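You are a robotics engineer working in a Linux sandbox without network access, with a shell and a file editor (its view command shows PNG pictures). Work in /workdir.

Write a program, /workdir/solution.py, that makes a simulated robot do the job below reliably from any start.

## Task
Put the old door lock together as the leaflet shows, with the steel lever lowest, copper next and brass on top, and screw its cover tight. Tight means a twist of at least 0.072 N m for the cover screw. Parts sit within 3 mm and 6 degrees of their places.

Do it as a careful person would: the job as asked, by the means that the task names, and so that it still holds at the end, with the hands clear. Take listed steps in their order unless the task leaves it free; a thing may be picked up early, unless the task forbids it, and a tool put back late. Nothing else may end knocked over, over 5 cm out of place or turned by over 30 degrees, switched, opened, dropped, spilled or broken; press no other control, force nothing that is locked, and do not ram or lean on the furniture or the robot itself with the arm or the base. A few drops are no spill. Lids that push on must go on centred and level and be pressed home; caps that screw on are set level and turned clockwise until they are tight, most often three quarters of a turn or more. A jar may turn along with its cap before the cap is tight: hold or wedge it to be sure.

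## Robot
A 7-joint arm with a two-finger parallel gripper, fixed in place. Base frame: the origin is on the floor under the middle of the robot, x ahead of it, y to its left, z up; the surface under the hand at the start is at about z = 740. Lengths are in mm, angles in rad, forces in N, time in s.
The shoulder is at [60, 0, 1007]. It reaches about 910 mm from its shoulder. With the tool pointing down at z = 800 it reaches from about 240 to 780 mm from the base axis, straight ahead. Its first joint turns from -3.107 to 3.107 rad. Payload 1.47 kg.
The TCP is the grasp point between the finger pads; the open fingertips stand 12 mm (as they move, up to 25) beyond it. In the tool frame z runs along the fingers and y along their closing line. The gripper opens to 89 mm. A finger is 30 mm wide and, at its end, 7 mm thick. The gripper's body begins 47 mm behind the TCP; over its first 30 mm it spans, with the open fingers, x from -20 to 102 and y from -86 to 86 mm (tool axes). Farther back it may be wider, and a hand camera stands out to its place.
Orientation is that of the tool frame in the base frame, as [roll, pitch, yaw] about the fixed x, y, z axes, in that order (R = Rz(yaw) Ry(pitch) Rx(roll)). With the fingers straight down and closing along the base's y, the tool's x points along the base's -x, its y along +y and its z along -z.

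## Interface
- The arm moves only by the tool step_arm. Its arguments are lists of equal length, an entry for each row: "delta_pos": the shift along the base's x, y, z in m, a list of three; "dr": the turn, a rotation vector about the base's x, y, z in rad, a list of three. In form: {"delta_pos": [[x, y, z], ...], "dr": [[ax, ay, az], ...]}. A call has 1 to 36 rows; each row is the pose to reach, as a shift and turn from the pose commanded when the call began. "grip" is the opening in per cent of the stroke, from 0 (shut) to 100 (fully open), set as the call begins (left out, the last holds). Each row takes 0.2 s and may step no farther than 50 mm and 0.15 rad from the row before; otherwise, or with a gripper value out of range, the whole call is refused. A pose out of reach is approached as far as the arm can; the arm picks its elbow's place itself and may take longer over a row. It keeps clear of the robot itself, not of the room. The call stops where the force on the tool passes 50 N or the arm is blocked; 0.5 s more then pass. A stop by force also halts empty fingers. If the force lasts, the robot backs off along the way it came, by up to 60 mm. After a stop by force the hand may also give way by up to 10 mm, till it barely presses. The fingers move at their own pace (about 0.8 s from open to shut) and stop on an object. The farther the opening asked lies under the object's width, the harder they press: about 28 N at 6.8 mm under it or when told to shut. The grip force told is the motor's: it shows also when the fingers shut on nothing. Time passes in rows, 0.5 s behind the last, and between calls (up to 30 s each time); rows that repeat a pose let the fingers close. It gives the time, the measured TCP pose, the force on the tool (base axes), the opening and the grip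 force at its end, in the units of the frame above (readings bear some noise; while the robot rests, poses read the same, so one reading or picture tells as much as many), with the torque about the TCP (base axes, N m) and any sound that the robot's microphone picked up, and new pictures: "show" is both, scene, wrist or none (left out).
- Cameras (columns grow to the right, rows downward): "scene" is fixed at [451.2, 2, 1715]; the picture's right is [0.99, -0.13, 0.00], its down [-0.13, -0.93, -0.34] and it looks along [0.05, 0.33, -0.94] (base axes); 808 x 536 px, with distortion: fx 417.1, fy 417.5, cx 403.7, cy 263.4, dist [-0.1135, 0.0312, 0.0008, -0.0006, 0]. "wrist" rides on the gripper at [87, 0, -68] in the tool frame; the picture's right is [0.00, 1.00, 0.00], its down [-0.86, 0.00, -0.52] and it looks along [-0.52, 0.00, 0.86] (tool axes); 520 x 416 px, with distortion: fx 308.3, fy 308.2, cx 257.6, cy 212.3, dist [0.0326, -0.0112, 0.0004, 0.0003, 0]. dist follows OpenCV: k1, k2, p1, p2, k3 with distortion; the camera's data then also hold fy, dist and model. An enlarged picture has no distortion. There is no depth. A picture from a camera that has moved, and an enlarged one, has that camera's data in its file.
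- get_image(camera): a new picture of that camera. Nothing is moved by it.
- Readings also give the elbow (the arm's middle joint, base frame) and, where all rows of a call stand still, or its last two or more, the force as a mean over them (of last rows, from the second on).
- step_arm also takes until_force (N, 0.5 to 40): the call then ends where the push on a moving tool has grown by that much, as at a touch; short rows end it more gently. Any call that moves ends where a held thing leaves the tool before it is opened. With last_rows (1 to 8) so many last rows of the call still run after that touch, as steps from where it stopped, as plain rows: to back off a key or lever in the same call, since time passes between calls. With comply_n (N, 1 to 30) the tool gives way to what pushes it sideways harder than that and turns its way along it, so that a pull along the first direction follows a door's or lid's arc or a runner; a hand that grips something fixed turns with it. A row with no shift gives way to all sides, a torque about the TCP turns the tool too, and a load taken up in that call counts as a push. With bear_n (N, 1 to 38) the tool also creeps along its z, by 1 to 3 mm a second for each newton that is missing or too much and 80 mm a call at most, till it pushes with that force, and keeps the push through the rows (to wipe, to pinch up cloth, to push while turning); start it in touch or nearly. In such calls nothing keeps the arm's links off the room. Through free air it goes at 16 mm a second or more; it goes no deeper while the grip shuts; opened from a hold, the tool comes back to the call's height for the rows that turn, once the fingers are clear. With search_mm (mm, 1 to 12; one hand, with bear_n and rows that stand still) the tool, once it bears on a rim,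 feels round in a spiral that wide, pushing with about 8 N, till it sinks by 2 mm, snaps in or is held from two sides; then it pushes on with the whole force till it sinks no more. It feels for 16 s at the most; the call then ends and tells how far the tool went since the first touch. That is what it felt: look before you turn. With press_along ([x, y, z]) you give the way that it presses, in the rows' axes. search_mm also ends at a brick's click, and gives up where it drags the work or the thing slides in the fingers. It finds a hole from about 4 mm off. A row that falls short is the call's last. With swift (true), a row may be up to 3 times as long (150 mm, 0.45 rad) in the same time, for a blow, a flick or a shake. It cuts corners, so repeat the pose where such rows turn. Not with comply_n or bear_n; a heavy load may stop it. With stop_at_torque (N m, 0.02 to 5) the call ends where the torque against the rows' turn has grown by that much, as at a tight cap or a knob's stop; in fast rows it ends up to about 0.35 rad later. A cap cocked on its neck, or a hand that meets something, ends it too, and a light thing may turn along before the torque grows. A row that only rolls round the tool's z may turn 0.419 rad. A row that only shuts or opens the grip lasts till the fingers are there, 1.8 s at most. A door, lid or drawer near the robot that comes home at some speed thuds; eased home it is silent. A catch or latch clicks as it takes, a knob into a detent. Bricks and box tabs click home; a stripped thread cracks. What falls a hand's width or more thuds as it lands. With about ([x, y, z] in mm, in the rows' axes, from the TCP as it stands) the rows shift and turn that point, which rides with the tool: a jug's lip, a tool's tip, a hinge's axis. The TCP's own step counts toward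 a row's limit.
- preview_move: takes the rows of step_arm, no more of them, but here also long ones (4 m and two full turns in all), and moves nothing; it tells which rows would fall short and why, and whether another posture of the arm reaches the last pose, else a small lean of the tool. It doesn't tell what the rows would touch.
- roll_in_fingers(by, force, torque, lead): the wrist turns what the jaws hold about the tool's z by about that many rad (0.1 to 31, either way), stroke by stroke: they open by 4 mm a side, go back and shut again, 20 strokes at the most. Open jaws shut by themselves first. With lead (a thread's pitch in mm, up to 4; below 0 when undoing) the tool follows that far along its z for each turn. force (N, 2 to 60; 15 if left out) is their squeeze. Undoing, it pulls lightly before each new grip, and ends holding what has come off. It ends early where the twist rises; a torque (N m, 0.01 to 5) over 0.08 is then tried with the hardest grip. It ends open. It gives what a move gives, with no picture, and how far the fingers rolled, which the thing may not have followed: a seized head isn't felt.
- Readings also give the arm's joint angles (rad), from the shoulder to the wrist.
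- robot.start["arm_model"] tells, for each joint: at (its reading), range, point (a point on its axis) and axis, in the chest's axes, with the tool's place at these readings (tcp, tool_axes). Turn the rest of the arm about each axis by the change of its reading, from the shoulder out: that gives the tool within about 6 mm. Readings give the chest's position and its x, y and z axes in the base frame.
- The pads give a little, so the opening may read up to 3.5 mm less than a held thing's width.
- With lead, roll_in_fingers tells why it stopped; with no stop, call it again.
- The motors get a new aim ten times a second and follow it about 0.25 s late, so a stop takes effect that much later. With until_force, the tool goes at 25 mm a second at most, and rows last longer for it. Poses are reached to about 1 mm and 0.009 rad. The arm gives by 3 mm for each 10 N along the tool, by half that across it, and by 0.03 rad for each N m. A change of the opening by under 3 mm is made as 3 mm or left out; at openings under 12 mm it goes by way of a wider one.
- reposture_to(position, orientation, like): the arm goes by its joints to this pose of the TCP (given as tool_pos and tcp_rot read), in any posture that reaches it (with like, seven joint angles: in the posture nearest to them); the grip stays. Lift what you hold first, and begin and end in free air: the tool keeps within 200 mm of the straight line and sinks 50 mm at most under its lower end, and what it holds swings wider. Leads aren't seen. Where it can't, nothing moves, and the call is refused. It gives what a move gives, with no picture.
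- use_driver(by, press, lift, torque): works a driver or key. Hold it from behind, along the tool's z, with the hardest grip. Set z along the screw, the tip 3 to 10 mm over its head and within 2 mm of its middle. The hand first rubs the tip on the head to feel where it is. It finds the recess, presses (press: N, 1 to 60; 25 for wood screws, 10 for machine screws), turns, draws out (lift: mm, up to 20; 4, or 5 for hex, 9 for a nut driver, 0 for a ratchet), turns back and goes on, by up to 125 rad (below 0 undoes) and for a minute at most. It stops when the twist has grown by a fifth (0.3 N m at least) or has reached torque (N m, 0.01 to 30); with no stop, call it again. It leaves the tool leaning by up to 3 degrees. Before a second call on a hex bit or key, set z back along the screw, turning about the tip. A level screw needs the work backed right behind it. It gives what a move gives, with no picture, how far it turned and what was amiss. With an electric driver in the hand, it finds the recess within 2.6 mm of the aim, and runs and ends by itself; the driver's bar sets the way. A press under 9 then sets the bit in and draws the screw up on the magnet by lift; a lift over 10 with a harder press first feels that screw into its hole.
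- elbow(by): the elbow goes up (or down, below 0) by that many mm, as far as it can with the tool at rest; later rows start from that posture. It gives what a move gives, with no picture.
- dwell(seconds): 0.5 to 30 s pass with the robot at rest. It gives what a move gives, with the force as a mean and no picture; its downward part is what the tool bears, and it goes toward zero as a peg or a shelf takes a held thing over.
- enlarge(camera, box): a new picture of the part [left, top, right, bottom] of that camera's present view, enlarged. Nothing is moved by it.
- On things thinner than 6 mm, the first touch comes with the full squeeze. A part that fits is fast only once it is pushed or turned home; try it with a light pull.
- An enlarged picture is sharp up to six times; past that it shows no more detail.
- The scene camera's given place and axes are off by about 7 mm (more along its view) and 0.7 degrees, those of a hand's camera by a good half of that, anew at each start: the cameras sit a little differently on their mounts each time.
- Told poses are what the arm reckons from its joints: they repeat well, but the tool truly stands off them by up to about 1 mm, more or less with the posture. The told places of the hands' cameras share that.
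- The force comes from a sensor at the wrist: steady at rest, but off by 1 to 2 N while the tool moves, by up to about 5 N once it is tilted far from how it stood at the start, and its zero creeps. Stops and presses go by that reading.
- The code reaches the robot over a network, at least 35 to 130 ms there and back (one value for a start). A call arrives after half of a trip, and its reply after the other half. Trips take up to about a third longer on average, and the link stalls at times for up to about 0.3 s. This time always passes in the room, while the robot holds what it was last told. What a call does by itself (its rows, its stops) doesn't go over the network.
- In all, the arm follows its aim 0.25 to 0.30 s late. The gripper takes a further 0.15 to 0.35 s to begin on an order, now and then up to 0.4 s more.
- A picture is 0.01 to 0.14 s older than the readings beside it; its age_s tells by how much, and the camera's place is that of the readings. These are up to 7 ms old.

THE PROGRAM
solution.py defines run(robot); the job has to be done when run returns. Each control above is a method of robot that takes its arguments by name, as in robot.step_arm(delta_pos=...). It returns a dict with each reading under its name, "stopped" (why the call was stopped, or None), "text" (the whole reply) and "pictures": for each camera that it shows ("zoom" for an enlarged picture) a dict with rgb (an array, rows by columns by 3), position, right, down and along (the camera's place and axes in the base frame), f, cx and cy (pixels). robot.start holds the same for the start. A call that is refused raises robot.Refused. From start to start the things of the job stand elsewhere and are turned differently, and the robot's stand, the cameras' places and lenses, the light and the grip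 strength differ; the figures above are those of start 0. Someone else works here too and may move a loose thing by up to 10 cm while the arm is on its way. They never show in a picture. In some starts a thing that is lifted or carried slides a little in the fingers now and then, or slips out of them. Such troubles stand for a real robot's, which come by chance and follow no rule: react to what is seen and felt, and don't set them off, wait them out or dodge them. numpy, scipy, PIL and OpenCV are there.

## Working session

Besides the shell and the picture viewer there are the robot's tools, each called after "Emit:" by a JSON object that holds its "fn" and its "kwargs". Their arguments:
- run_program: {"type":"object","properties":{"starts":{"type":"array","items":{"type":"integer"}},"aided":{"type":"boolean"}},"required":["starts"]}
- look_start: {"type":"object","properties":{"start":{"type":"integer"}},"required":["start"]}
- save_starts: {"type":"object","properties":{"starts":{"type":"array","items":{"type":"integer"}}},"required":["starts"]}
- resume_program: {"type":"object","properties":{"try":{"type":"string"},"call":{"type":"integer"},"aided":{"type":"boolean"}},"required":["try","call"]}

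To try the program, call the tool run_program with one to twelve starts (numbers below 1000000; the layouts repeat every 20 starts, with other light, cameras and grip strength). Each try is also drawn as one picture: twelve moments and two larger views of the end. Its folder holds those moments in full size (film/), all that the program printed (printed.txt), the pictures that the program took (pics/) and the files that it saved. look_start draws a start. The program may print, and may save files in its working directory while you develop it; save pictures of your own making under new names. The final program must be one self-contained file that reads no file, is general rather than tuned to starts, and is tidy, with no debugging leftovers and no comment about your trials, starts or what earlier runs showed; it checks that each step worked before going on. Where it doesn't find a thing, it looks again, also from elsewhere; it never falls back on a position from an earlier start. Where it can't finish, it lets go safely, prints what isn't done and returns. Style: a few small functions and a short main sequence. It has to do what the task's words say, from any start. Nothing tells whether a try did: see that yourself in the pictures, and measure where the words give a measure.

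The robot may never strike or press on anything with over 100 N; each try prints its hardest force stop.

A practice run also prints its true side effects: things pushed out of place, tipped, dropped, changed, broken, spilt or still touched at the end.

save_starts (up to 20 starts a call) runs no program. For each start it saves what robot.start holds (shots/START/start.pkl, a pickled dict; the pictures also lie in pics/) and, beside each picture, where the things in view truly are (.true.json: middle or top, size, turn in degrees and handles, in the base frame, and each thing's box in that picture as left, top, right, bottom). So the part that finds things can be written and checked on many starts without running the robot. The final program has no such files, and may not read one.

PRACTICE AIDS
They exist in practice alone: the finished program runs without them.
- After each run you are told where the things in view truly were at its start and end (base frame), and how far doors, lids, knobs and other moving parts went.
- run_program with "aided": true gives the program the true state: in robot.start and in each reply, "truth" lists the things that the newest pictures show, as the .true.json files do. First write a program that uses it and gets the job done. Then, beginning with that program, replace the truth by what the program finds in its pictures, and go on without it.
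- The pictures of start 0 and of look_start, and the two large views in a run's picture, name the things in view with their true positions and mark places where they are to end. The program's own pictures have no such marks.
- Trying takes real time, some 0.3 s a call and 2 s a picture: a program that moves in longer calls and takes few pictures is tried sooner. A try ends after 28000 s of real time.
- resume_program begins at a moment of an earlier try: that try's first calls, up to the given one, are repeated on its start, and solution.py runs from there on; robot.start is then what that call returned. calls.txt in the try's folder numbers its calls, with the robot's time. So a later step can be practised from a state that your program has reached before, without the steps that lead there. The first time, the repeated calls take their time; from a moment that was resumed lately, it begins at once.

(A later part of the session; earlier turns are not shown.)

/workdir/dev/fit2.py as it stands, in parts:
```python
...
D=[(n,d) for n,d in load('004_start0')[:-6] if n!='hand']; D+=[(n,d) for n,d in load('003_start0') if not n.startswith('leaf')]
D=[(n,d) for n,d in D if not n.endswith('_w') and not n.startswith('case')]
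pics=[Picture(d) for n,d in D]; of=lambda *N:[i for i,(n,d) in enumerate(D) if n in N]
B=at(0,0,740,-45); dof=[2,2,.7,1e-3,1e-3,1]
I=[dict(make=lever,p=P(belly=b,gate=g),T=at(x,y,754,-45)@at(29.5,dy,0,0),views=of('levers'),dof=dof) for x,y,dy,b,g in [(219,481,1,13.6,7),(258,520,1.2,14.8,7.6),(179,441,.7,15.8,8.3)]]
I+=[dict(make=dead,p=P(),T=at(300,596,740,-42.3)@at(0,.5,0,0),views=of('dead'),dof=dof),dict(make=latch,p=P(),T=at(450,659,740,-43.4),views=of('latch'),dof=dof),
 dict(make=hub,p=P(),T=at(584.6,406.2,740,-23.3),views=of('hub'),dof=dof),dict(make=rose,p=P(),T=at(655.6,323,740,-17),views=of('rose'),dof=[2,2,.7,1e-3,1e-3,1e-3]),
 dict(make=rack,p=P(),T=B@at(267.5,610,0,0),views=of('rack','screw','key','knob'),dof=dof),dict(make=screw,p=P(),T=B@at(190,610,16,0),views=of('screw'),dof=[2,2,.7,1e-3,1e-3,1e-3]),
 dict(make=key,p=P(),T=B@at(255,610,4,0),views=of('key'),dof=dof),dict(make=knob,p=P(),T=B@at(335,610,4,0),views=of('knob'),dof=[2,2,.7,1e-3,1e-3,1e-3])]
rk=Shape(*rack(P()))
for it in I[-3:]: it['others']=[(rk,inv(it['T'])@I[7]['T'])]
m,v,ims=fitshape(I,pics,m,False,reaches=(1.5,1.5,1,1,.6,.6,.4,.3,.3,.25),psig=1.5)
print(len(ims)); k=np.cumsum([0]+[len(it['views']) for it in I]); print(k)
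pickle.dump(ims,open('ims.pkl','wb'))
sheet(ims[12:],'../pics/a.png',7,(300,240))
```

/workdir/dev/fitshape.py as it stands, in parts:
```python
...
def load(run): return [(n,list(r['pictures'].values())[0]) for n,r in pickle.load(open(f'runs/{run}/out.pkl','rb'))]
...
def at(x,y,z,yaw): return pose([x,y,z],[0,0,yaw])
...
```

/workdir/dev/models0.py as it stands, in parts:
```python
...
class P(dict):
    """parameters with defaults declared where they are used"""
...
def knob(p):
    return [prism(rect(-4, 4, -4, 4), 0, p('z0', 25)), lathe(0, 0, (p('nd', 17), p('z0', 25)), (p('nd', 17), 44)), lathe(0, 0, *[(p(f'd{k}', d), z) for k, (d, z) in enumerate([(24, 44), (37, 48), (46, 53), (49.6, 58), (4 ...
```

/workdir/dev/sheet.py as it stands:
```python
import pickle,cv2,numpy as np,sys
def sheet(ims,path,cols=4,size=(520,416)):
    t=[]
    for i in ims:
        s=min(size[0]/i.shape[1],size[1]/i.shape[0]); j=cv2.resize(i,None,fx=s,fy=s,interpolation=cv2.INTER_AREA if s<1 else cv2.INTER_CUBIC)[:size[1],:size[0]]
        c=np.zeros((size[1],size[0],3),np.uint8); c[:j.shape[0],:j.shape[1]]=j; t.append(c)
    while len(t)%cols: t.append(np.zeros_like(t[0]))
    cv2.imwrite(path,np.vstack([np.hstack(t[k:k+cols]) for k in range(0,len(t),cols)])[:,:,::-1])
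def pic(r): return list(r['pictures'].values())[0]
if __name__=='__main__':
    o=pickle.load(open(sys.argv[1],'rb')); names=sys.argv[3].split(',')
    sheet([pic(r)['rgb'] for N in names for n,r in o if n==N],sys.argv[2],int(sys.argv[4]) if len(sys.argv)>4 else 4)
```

Emit:
{"fn": "run_program", "kwargs": {"starts": [0]}}

```text
start 0: the program ran to its end; ended at 153 s after 106 calls; force stops 0; side effects: none; picture: runs/005_start0/film.png
truly, at the start (base frame, mm): latch bolt middle [450.0, 659.0, 747.0], turned -43.0 degrees; dead bolt middle [300.0, 596.0, 748.0], turned -42.0 degrees; spindle hub middle [585.0, 406.0, 750.0], turned -23.0 degrees; steel lever middle [219.0, 481.0, 755.0], turned -45.0 degrees; copper lever middle [258.0, 520.0, 755.0], turned -45.0 degrees; brass lever middle [179.0, 441.0, 755.0], turned -45.0 degrees; lock cover middle [526.0, 131.0, 748.0], turned -48.0 degrees; knob rose middle [656.0, 323.0, 744.0], turned -17.0 degrees; door knob middle [668.0, 194.0, 781.0], turned -45.0 degrees; door key middle [612.0, 251.0, 777.0], turned -45.0 degrees; cover screw middle [566.0, 297.0, 766.0], turned -45.0 degrees; cross screwdriver middle [319.0, 300.0, 755.0], turned 136.0 degrees
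truly, at the end (base frame, mm): latch bolt middle [450.0, 659.0, 747.0], turned -43.0 degrees; dead bolt middle [300.0, 596.0, 748.0], turned -42.0 degrees; spindle hub middle [585.0, 406.0, 750.0], turned -23.0 degrees; lock cover middle [526.0, 131.0, 748.0], turned -48.0 degrees; knob rose middle [656.0, 323.0, 744.0], turned -17.0 degrees; door knob middle [668.0, 194.0, 781.0], turned -45.0 degrees; door key middle [612.0, 251.0, 777.0], turned -45.0 degrees; cross screwdriver middle [319.0, 300.0, 755.0], turned 136.0 degrees; leaflet middle [715.0, 508.0, 873.0], turned -38.0 degrees; end post middle [159.0, 760.0, 820.0], turned -45.0 degrees; end post middle [113.0, 714.0, 820.0], turned -45.0 degrees; acorn finial middle [64.0, 665.0, 778.0], turned -45.0 degrees; acorn finial middle [21.0, 622.0, 778.0], turned -45.0 degrees
4] [3.14, -0.002, 2.353] [0.5, 0.0, -0.2] [0.0, 0.08, 0.01]
(0.2, 0, 0) [ 0.1 -0.3 -0.4] [ 0.1 -0.3 -0.4] [ 0.  -0.3 -0.4] [3.14, -0.002, 2.353] [0.5, -0.1, -0.2] [0.01, 0.08, 0.01]
(0.2, 0, 0) [-0.2 -0.3 -0.4] [-0.1 -0.3 -0.4] [-0.1 -0.3 -0.4] [3.14, -0.002, 2.353] [0.5, -0.1, -0.2] [0.02, 0.07, 0.02]
(0.2, 0, 0) [-0.3 -0.3 -0.4] [-0.3 -0.3 -0.4] [-0.3 -0.3 -0.4] [3.14, -0.002, 2.353] [0.5, 0.0, -0.3] [0.0, 0.07, 0.02]
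(0.5, 0, 0) [ 0.5 -0.4 -0.1] [ 0.3 -0.4 -0.2] [ 0.4 -0.4 -0.2] [3.14, -0.002, 2.353] [0.3, -0.2, 0.1] [0.03, 0.04, 0.01]
(-0.5, 0, 0) [-0.4 -0.2 -0.4] [-0.4 -0.2 -0.2] [-0.3 -0.2 -0.2] [3.14, -0.002, 2.353] [0.2, -0.2, -0.1] [0.03, 0.04, 0.01]
(-0.5, 0, 0) [ 0.1 -0.2 -0.2] [ 0.2 -0.2 -0.2] [ 0.1 -0.2 -0.2] [3.14, -0.002, 2.353] [0.3, -0.1, -0.1] [0.02, 0.05, 0.01]
(0, 1, 0) [ 0.3 -0.1 -0.3] [ 0.3 -0.2 -0.4] [ 0.3 -0.2 -0.4] [3.14, -0.002, 2.353] [0.0, -0.2, -0.4] [0.04, 0.0, 0.01]
(0, -1, 0) [ 0.3 -0.5 -0.5] [ 0.2 -0.4 -0.4] [ 0.2 -0.4 -0.4] [3.14, -0.002, 2.353] [0.0, -0.3, -0.3] [0.05, 0.01, 0.01]
(0, 0, 10) [ 0.3 -0.4 -0.3] [ 0.2 -0.5 -0.6] [ 0.2 -0.5 -0.6] [3.14, -0.002, 2.353] [0.5, -0.2, -0.3] [0.04, 0.08, 0.01]
(0, 0, -10) [ 0.2 -0.5  0. ] [ 0.2 -0.7 -0.3] [ 0.1 -0.7 -0.3] [3.14, -0.002, 2.353] [0.5, -0.5, -0.3] [0.08, 0.09, 0.02]
(20, 0, 0) [ 0.1 -0.7  0.1] [ 0.  -0.7  0.2] [ 0.  -0.7  0.2] [3.14, -0.002, 2.353] [0.1, -0.1, 0.3] [0.02, 0.02, 0.01]
(-20, 0, 0) [ 0.1 -1.  -0.4] [-0.1 -0.6 -0.1] [-0.1 -0.6 -0.1] [3.14, -0.002, 2.353] [0.0, -0.3, 0.4] [0.05, 0.01, 0.01]
time: 152.5
tool_pos: [445.5, 529.7, 779.9]
tcp_rot: [3.14, -0.002, 2.353]
force: [0.0, -0.3, 0.4]
mean force: [0.02, -0.27, 0.39]
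moment: [0.05, 0.01, 0.01]
width: 0.0
grasp_force: 22.6
joint angles: [0.695, 0.885, 0.36, 1.33, -0.332, 0.983, -1.237]
elbow: [246.0, 179.0, 1154.9]
chest position: [-0.1, 0.0, 1006.8]
chest axes: [[1.0, 0.0, 0.0], [0.0, 1.0, 0.0], [0.0, 0.0, 1.0]]
{'stopped': None, 'text': 'would fall short: row 1 (row 1: the arm is stretched; short by 355.0 mm and 0.0 rad; no clear posture reaches the last pose from here)', 'would fall short': 'row 1 (row 1: the arm is stretched; short by 355.0 mm and 0.0 rad; no clear posture reaches the last pose from here)', 'pictures': {}}
{'stopped': None, 'text': 'every row is in reach', 'every row is in reach': '', 'pictures': {}}
{'stopped': None, 'text': 'every row is in reach', 'every row is in reach': '', 'pictures': {}}
1.02 times; it has an f, cx and cy of its own
1.02 times; it has an f, cx and cy of its own
```

```bash
cd /workdir; cat runs/005_start0/printed.txt; python3 dev/sheet.py runs/005_start0/out.pkl pics/a.png dead,latch,hub,rose,knob,key,screw,cover,levers,finger,full 5
```

```text
[300, 596, 748] 38 -28 [1.279, 0.25, 0.051, 2.185, -0.806, 0.435, -1.784] [-1.1  0.5  1.2]
[450, 659, 747] 30 -28 [1.147, 0.588, 0.021, 1.688, -0.593, 0.545, -2.042] [-0.7  0.5  0.5]
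[585, 406, 750] 20 -28 [0.836, 0.089, -0.089, 2.356, -0.641, 0.297, -2.166] [-0.8  0.9 -0.3]
[656, 323, 744] -10 -28 [0.962, 0.284, -0.22, 2.066, -0.623, 0.581, -1.717] [-0.9  1.  -0. ]
[668, 194, 785] 5 -28 [0.677, -0.016, -0.312, 2.419, -0.476, 0.295, -2.44] [-0.7  0.8 -0.3]
[612, 251, 785] 10 -28 [0.724, -0.11, -0.227, 2.51, -0.583, 0.316, -2.306] [-0.8  1.1  0. ]
[566, 297, 770] 10 -28 [0.749, -0.031, -0.131, 2.489, -0.738, 0.311, -2.035] [ 0.3  0.1 -0.1]
[526, 131, 748] 0 -28 [0.609, -0.443, -0.284, 2.892, -0.944, 0.337, -1.969] [-0.5  0.1  0.1]
[219, 481, 755] -20 -28 [1.257, 0.494, 0.515, 1.716, -0.672, 1.335, -0.766] [-0.  -0.4 -0.1]
100 88.8 stopped in row 9: the force on the tool changed by as much as was asked; the commanded pose now lies on the row's line, as far along as the tool got [445.4, 530.9, 769.9] [0.8, -0.3, 0.7] [445.4, 530.9, 769.9] [0.6, -0.2, 0.4]
time: 44.1
tool_pos: [445.4, 530.9, 769.9]
tcp_rot: [-3.14, 0.0, 2.358]
force: [0.8, -0.3, 0.7]
moment: [0.0, 0.14, 0.01]
width: 88.8
grasp_force: 0.1
joint angles: [0.707, 0.904, 0.344, 1.321, -0.328, 0.974, -1.244]
elbow: [246.9, 183.0, 1148.8]
joints allow a turn about the tool's z of: [4.887, -2.094]
chest position: [-0.1, 0.0, 1006.8]
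chest axes: [[1.0, 0.0, 0.0], [0.0, 1.0, 0.0], [0.0, 0.0, 1.0]]
stopped in row 9: the force on the tool changed by as much as was asked; the commanded pose now lies on the row's line, as far along as the tool got
   [-0.9 -0.5 -1.1]
80 70.8 stopped in row 6: the force on the tool changed by as much as was asked; the commanded pose now lies on the row's line, as far along as the tool got [446.2, 530.6, 768.3] [1.0, 0.8, 0.8] [445.5, 529.7, 768.5] [1.8, 0.7, 0.3]
   [-0.6 -0.3 -0.9]
60 52.8 stopped in row 8: the force on the tool changed by as much as was asked; the commanded pose now lies on the row's line, as far along as the tool got [445.4, 531.2, 762.4] [0.0, -0.9, 0.7] [445.4, 530.4, 762.1] [0.3, -0.5, 0.2]
   [-0.2  0.2 -1. ]
45 40.1 stopped in row 7: the force on the tool changed by as much as was asked; the commanded pose now lies on the row's line, as far along as the tool got [445.2, 530.6, 764.0] [0.1, -0.5, 0.8] [445.2, 530.7, 764.1] [0.1, -0.6, 0.5]
   [-0.3 -0.8 -1.7]
30 26.9 stopped in row 7: the force on the tool changed by as much as was asked; the commanded pose now lies on the row's line, as far along as the tool got [445.4, 530.4, 764.8] [0.0, -0.5, 0.8] [445.4, 530.5, 764.8] [0.0, -0.3, 0.2]
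   [-0.2 -0.  -0.7]
20 18.0 stopped in row 7: the force on the tool changed by as much as was asked; the commanded pose now lies on the row's line, as far along as the tool got [445.1, 529.7, 764.9] [0.4, -0.4, 0.4] [445.1, 529.7, 764.9] [0.3, -0.5, 0.2]
   [ 0.6 -0.  -0.3]
10 7.9 stopped in row 7: the force on the tool changed by as much as was asked; the commanded pose now lies on the row's line, as far along as the tool got [446.1, 530.3, 764.9] [0.3, 0.3, 0.3] [446.0, 530.3, 764.9] [0.2, 0.1, 0.1]
   [ 0.4  0.5 -0.3]
0 0.0 stopped in row 7: the force on the tool changed by as much as was asked; the commanded pose now lies on the row's line, as far along as the tool got [445.3, 531.0, 764.1] [0.0, -0.2, 0.5] [445.3, 531.1, 764.1] [0.1, -0.1, 0.1]
   [ 0.4 -0.3 -0.2]
(0, 0, 0) [ 0.3 -0.3 -0.4] [ 0.2 -0.3 -0.4] [ 0.2 -0.3 -0.4] [3.14, -0.002, 2.353] [0.5, 0.0, -0.2] [0.0, 0.08, 0.01]
(0.2, 0, 0) [ 0.1 -0.3 -0.4] [ 0.1 -0.3 -0.4] [ 0.  -0.3 -0.4] [3.14, -0.002, 2.353] [0.5, -0.1, -0.2] [0.01, 0.08, 0.01]
(0.2, 0, 0) [-0.2 -0.3 -0.4] [-0.1 -0.3 -0.4] [-0.1 -0.3 -0.4] [3.14, -0.002, 2.353] [0.5, -0.1, -0.2] [0.02, 0.07, 0.02]
(0.2, 0, 0) [-0.3 -0.3 -0.4] [-0.3 -0.3 -0.4] [-0.3 -0.3 -0.4] [3.14, -0.002, 2.353] [0.5, 0.0, -0.3] [0.0, 0.07, 0.02]
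(0.5, 0, 0) [ 0.5 -0.4 -0.1] [ 0.3 -0.4 -0.2] [ 0.4 -0.4 -0.2] [3.14, -0.002, 2.353] [0.3, -0.2, 0.1] [0.03, 0.04, 0.01]
(-0.5, 0, 0) [-0.4 -0.2 -0.4] [-0.4 -0.2 -0.2] [-0.3 -0.2 -0.2] [3.14, -0.002, 2.353] [0.2, -0.2, -0.1] [0.03, 0.04, 0.01]
(-0.5, 0, 0) [ 0.1 -0.2 -0.2] [ 0.2 -0.2 -0.2] [ 0.1 -0.2 -0.2] [3.14, -0.002, 2.353] [0.3, -0.1, -0.1] [0.02, 0.05, 0.01]
(0, 1, 0) [ 0.3 -0.1 -0.3] [ 0.3 -0.2 -0.4] [ 0.3 -0.2 -0.4] [3.14, -0.002, 2.353] [0.0, -0.2, -0.4] [0.04, 0.0, 0.01]
(0, -1, 0) [ 0.3 -0.5 -0.5] [ 0.2 -0.4 -0.4] [ 0.2 -0.4 -0.4] [3.14, -0.002, 2.353] [0.0, -0.3, -0.3] [0.05, 0.01, 0.01]
(0, 0, 10) [ 0.3 -0.4 -0.3] [ 0.2 -0.5 -0.6] [ 0.2 -0.5 -0.6] [3.14, -0.002, 2.353] [0.5, -0.2, -0.3] [0.04, 0.08, 0.01]
(0, 0, -10) [ 0.2 -0.5  0. ] [ 0.2 -0.7 -0.3] [ 0.1 -0.7 -0.3] [3.14, -0.002, 2.353] [0.5, -0.5, -0.3] [0.08, 0.09, 0.02]
(20, 0, 0) [ 0.1 -0.7  0.1] [ 0.  -0.7  0.2] [ 0.  -0.7  0.2] [3.14, -0.002, 2.353] [0.1, -0.1, 0.3] [0.02, 0.02, 0.01]
(-20, 0, 0) [ 0.1 -1.  -0.4] [-0.1 -0.6 -0.1] [-0.1 -0.6 -0.1] [3.14, -0.002, 2.353] [0.0, -0.3, 0.4] [0.05, 0.01, 0.01]
time: 152.5
tool_pos: [445.5, 529.7, 779.9]
tcp_rot: [3.14, -0.002, 2.353]
force: [0.0, -0.3, 0.4]
mean force: [0.02, -0.27, 0.39]
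moment: [0.05, 0.01, 0.01]
width: 0.0
grasp_force: 22.6
joint angles: [0.695, 0.885, 0.36, 1.33, -0.332, 0.983, -1.237]
elbow: [246.0, 179.0, 1154.9]
chest position: [-0.1, 0.0, 1006.8]
chest axes: [[1.0, 0.0, 0.0], [0.0, 1.0, 0.0], [0.0, 0.0, 1.0]]
{'stopped': None, 'text': 'would fall short: row 1 (row 1: the arm is stretched; short by 355.0 mm and 0.0 rad; no clear posture reaches the last pose from here)', 'would fall short': 'row 1 (row 1: the arm is stretched; short by 355.0 mm and 0.0 rad; no clear posture reaches the last pose from here)', 'pictures': {}}
{'stopped': None, 'text': 'every row is in reach', 'every row is in reach': '', 'pictures': {}}
{'stopped': None, 'text': 'every row is in reach', 'every row is in reach': '', 'pictures': {}}
1.02 times; it has an f, cx and cy of its own
1.02 times; it has an f, cx and cy of its own
```

View /workdir/pics/a.png

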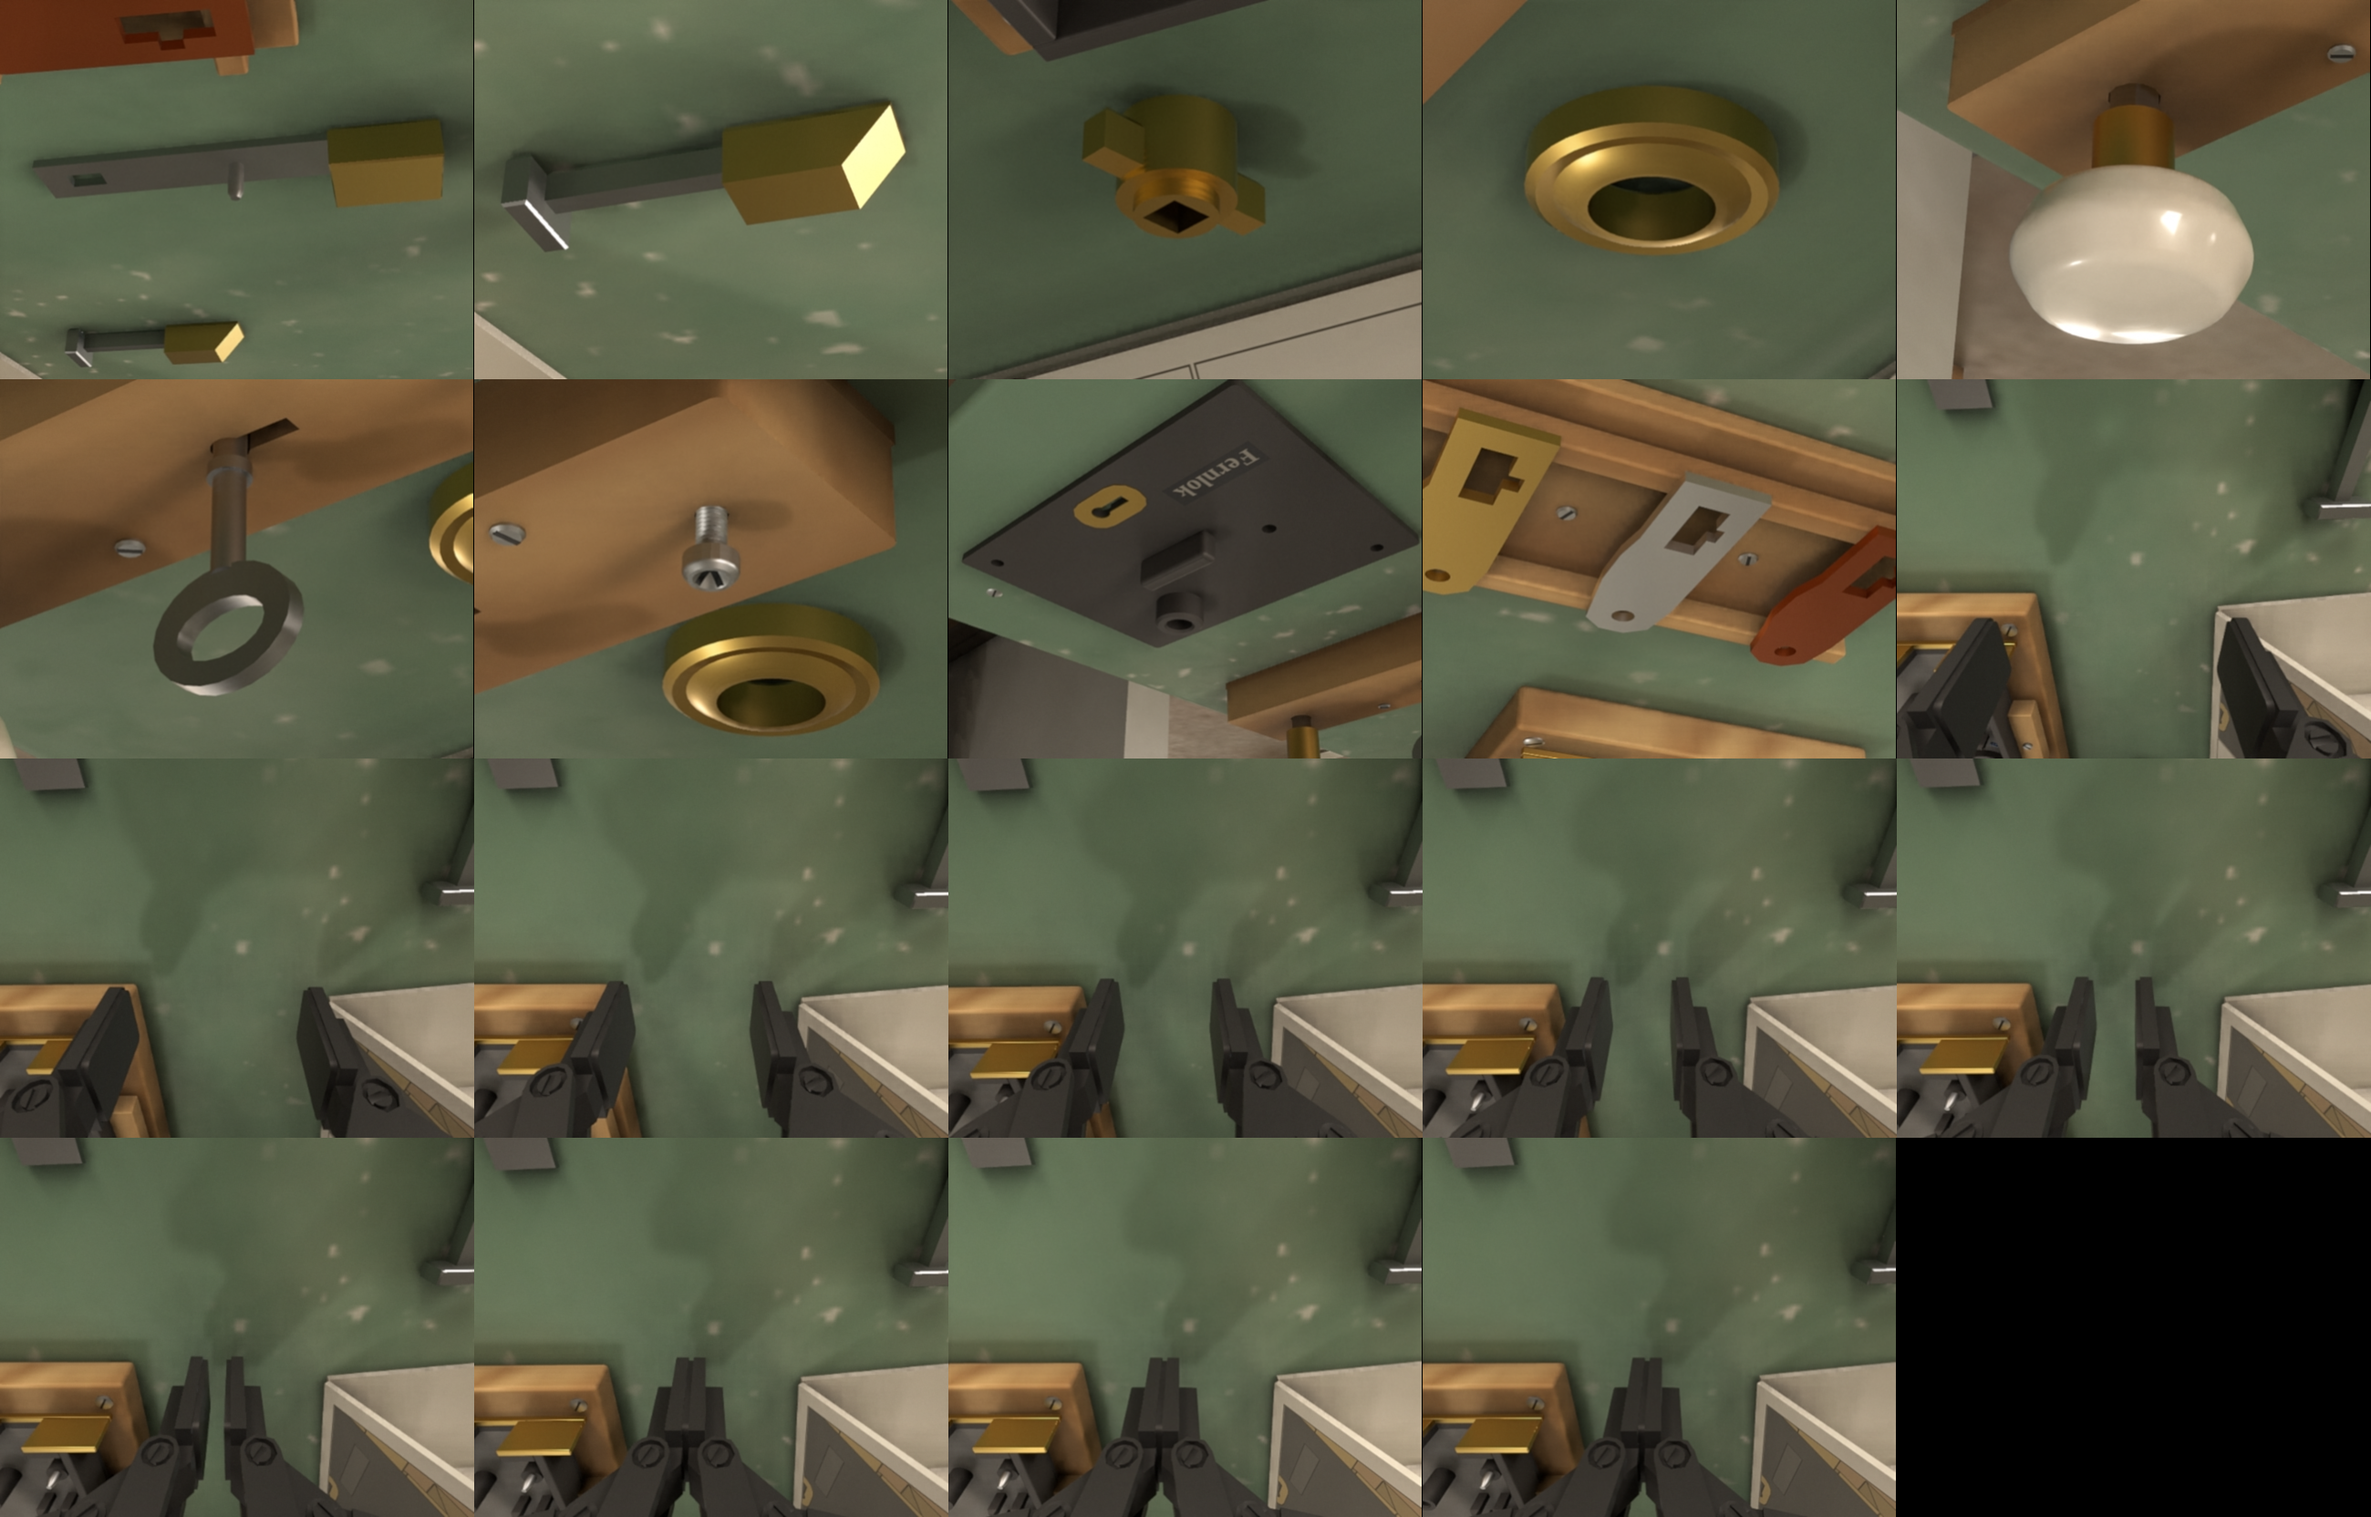

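```bash
cd /workdir/dev && python3 - <<'EOF'
s=open('fit2.py').read()
s=s.replace("D=[(n,d) for n,d in D if not n.endswith","D+=[(n,d) for n,d in load('005_start0') if n not in('finger','full')]\nD=[(n,d) for n,d in D if not n.endswith")
s=s.replace("P(belly=b,gate=g)","P(belly=b,gate=g,x0=-70,w0=-61.8,w1=-40.2,g0=-53.8,g1=-48.2,wy=4.3)").replace("at(29.5,dy,0,0)","at(30,dy,0,0)")
s=s.replace("dict(make=dead,p=P(),T=at(300,596,740,-42.3)@at(0,.5,0,0)","dict(make=dead,p=P(hz=13,sx=-.5),T=at(300.1,596.8,740,-42.5)")
s=s.replace("dict(make=latch,p=P(),T=at(450,659,740,-43.4)","dict(make=latch,p=P(x1=-6.3,tx=36.6,sz=10,z1=0),T=at(449.8,659.7,740,-43.5)")
s=s.replace("dict(make=hub,p=P(),T=at(584.6,406.2,740,-23.3)","dict(make=hub,p=P(z1=15,z2=18.6,a0=5.5,a1=13.4),T=at(584.4,406.5,739.6,-23.3)")
s=s.replace("dict(make=key,p=P(),T=B@at(255,610,4,0)","dict(make=key,p=P(bh=22,iw=17,ih=13,z1=45,bz=55,d=6),T=B@at(254.6,610,4,0)")
s=s.replace("dict(make=screw,p=P(),T=B@at(190,610,16,0)","dict(make=screw,p=P(D=8.5,z1=16,z2=19,z3=20,D2=6.8),T=B@at(189.5,609.8,16,0)")
s=s.replace("dict(make=knob,p=P(),T=B@at(335,610,4,0)","dict(make=knob,p=P(z0=27,nd=18),T=B@at(334.5,610,4,0)")
s=s.replace("reaches=(1.5,1.5,1,1,.6,.6,.4,.3,.3,.25)","reaches=(.7,.6,.5,.5,.4,.3,.3,.25)")
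s=s.replace("m,v,ims=","I+=[dict(make=cover,p=P(x0=-75,x1=75,rx0=-18,rx1=17,ry0=-8,ry1=-1,rz=14.5,hx=32,hD=22,hz1=12.5,hz=14,hz2=13,sx=-36,px0=-60,py0=49,px1=64,py1=-47,kx=4,kx0=-9.3),T=at(525,131.7,740,-47.87),views=of('cover'),dof=dof)]\nm,v,ims=")
s=s.replace("sheet(ims[12:],'../pics/a.png',7,(300,240))","sheet([ims[i-1] for i in k[[1,4,5,6,7,9,10,11,12]]],'../pics/a.png',3,(690,554))")
open('fit2.py','w').write(s)
s=open('models0.py').read()
s=s.replace("[(24, 44), (37, 48), (46, 53), (49.6, 58), (49.6, 62), (46, 67), (37, 71.5), (20, 74)]","[(20, 44), (36, 46.5), (45, 53), (50, 58), (49.6, 61), (45, 67), (38, 72), (20, 74)]")
open('models0.py','w').write(s)
EOF
time python3 fit2.py | tail -n +3
```

```text
lever [240.81 460.86 753.42] [ -0.    -0.   -45.09]
   belly=13.56, gate=6.86, x0=-69.91, w0=-61.79, w1=-40.06, g0=-53.78, g1=-48.05, wy=4.33, W=12.09, t=2.88, x1=10.04, b0=-42.14?, b1=-31.89?, b2=-18.10?, b3=-8.03, c0=5.15, c1=9.96, c2=3.98, d=6.74
lever [280.34 500.26 753.59] [  0.    -0.   -45.11]
   belly=14.62, gate=7.71, x0=-69.91, w0=-61.79, w1=-40.03, g0=-53.70, g1=-48.01, wy=4.45, W=11.99, t=2.66, x1=10.05, b0=-42.30?, b1=-32.31?, b2=-17.85, b3=-8.08, c0=4.75, c1=10.12, c2=3.95, d=6.80
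lever [201.26 421.53 756.31] [ -0.    -0.   -45.07]
   belly=15.98, gate=8.43, x0=-69.86, w0=-61.73, w1=-40.01, g0=-53.65, g1=-47.99, wy=4.31, W=12.11, t=0.02, x1=10.07, b0=-41.90, b1=-31.93?, b2=-18.04, b3=-7.63, c0=5.28, c1=9.85, c2=3.97, d=6.70
dead [300.33 596.67 739.29] [  0.    -0.   -42.49]
   hz=13.70, sx=-0.64, t=2.93, W=10.00, hw=12.76, x0=-65.34, x1=-31.60, sd=5.05, sz1=13.14?, sd2=2.91, sz=15.10, w0=44.41, w1=56.27, wy=3.52
latch [449.76 659.53 740.13] [  0.     0.   -43.61]
   x1=-6.39, tx=36.50, sz=10.50, z1=-0.36, hw=9.06, x0=-42.08, sw=2.93, x2=-31.41, hz=13.11, sz0=-0.02, tw=11.07, tz=11.72
hub [584.42 406.58 739.11] [ -0.    -0.   -23.36]
   z1=15.46, z2=18.96, a0=5.98, a1=13.94, D=22.00, d=15.59, aw=3.02, al=19.49, q=4.21
rose [655.31 323.68 739.51] [ -0.  -0. -17.]
   D=45.98, z1=7.42, D2=42.00?, z2=7.00?, D3=36.00?, z3=7.50?, D4=30.00?, z4=9.00?, d=23.10, z5=11.16
rack [621.11 241.6  739.61] [ -0.   -0.  -45.1]
   x0=-101.30, Y=24.97, z=23.84
screw [565.19 297.34 755.77] [  0.  -0. -45.]
   D=8.67, z1=15.46?, z2=18.63?, z3=19.85?, D2=6.59, d=5.03
key [611.37 251.41 744.31] [ -0.    -0.   -45.34]
   bh=21.82, iw=17.08, ih=8.97, z1=44.92?, bz=54.99?, d=5.91, t=2.03, cd=8.09, c0=22.97?, c1=25.56?, bw=27.81
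knob [667.94 194.7  742.56] [ -0.   0. -45.]
   z0=28.68, nd=17.77, d0=20.00?, d1=33.42, d2=44.95, d3=49.20, d4=50.51, d5=45.54, d6=38.51, d7=20.00?
cover [525.16 131.8  739.5 ] [ -0.    -0.   -47.87]
   x0=-74.84?, x1=74.80?, rx0=-18.03?, rx1=17.24?, ry0=-7.92, ry1=-1.14, rz=14.28, hx=31.91?, hD=21.99, hz1=10.80, hz=15.08, hz2=14.52, sx=-35.93?, px0=-59.82?, py0=48.85, px1=63.83?, py1=-46.93, kx=3.90?, kx0=-9.34?, t=3.30, Y=57.86, hy=29.97, hD2=19.83, hd=12.13, hd2=12.82, sy=8.97, sd=5.57, pd=5.17, ky=-41.98, kd=6.81, kw=3.88, kt=3.77
68
[ 0  5 10 15 20 23 27 31 47 52 57 62 68]
real	0m15.686s
user	0m17.095s
sys	0m1.937s
```

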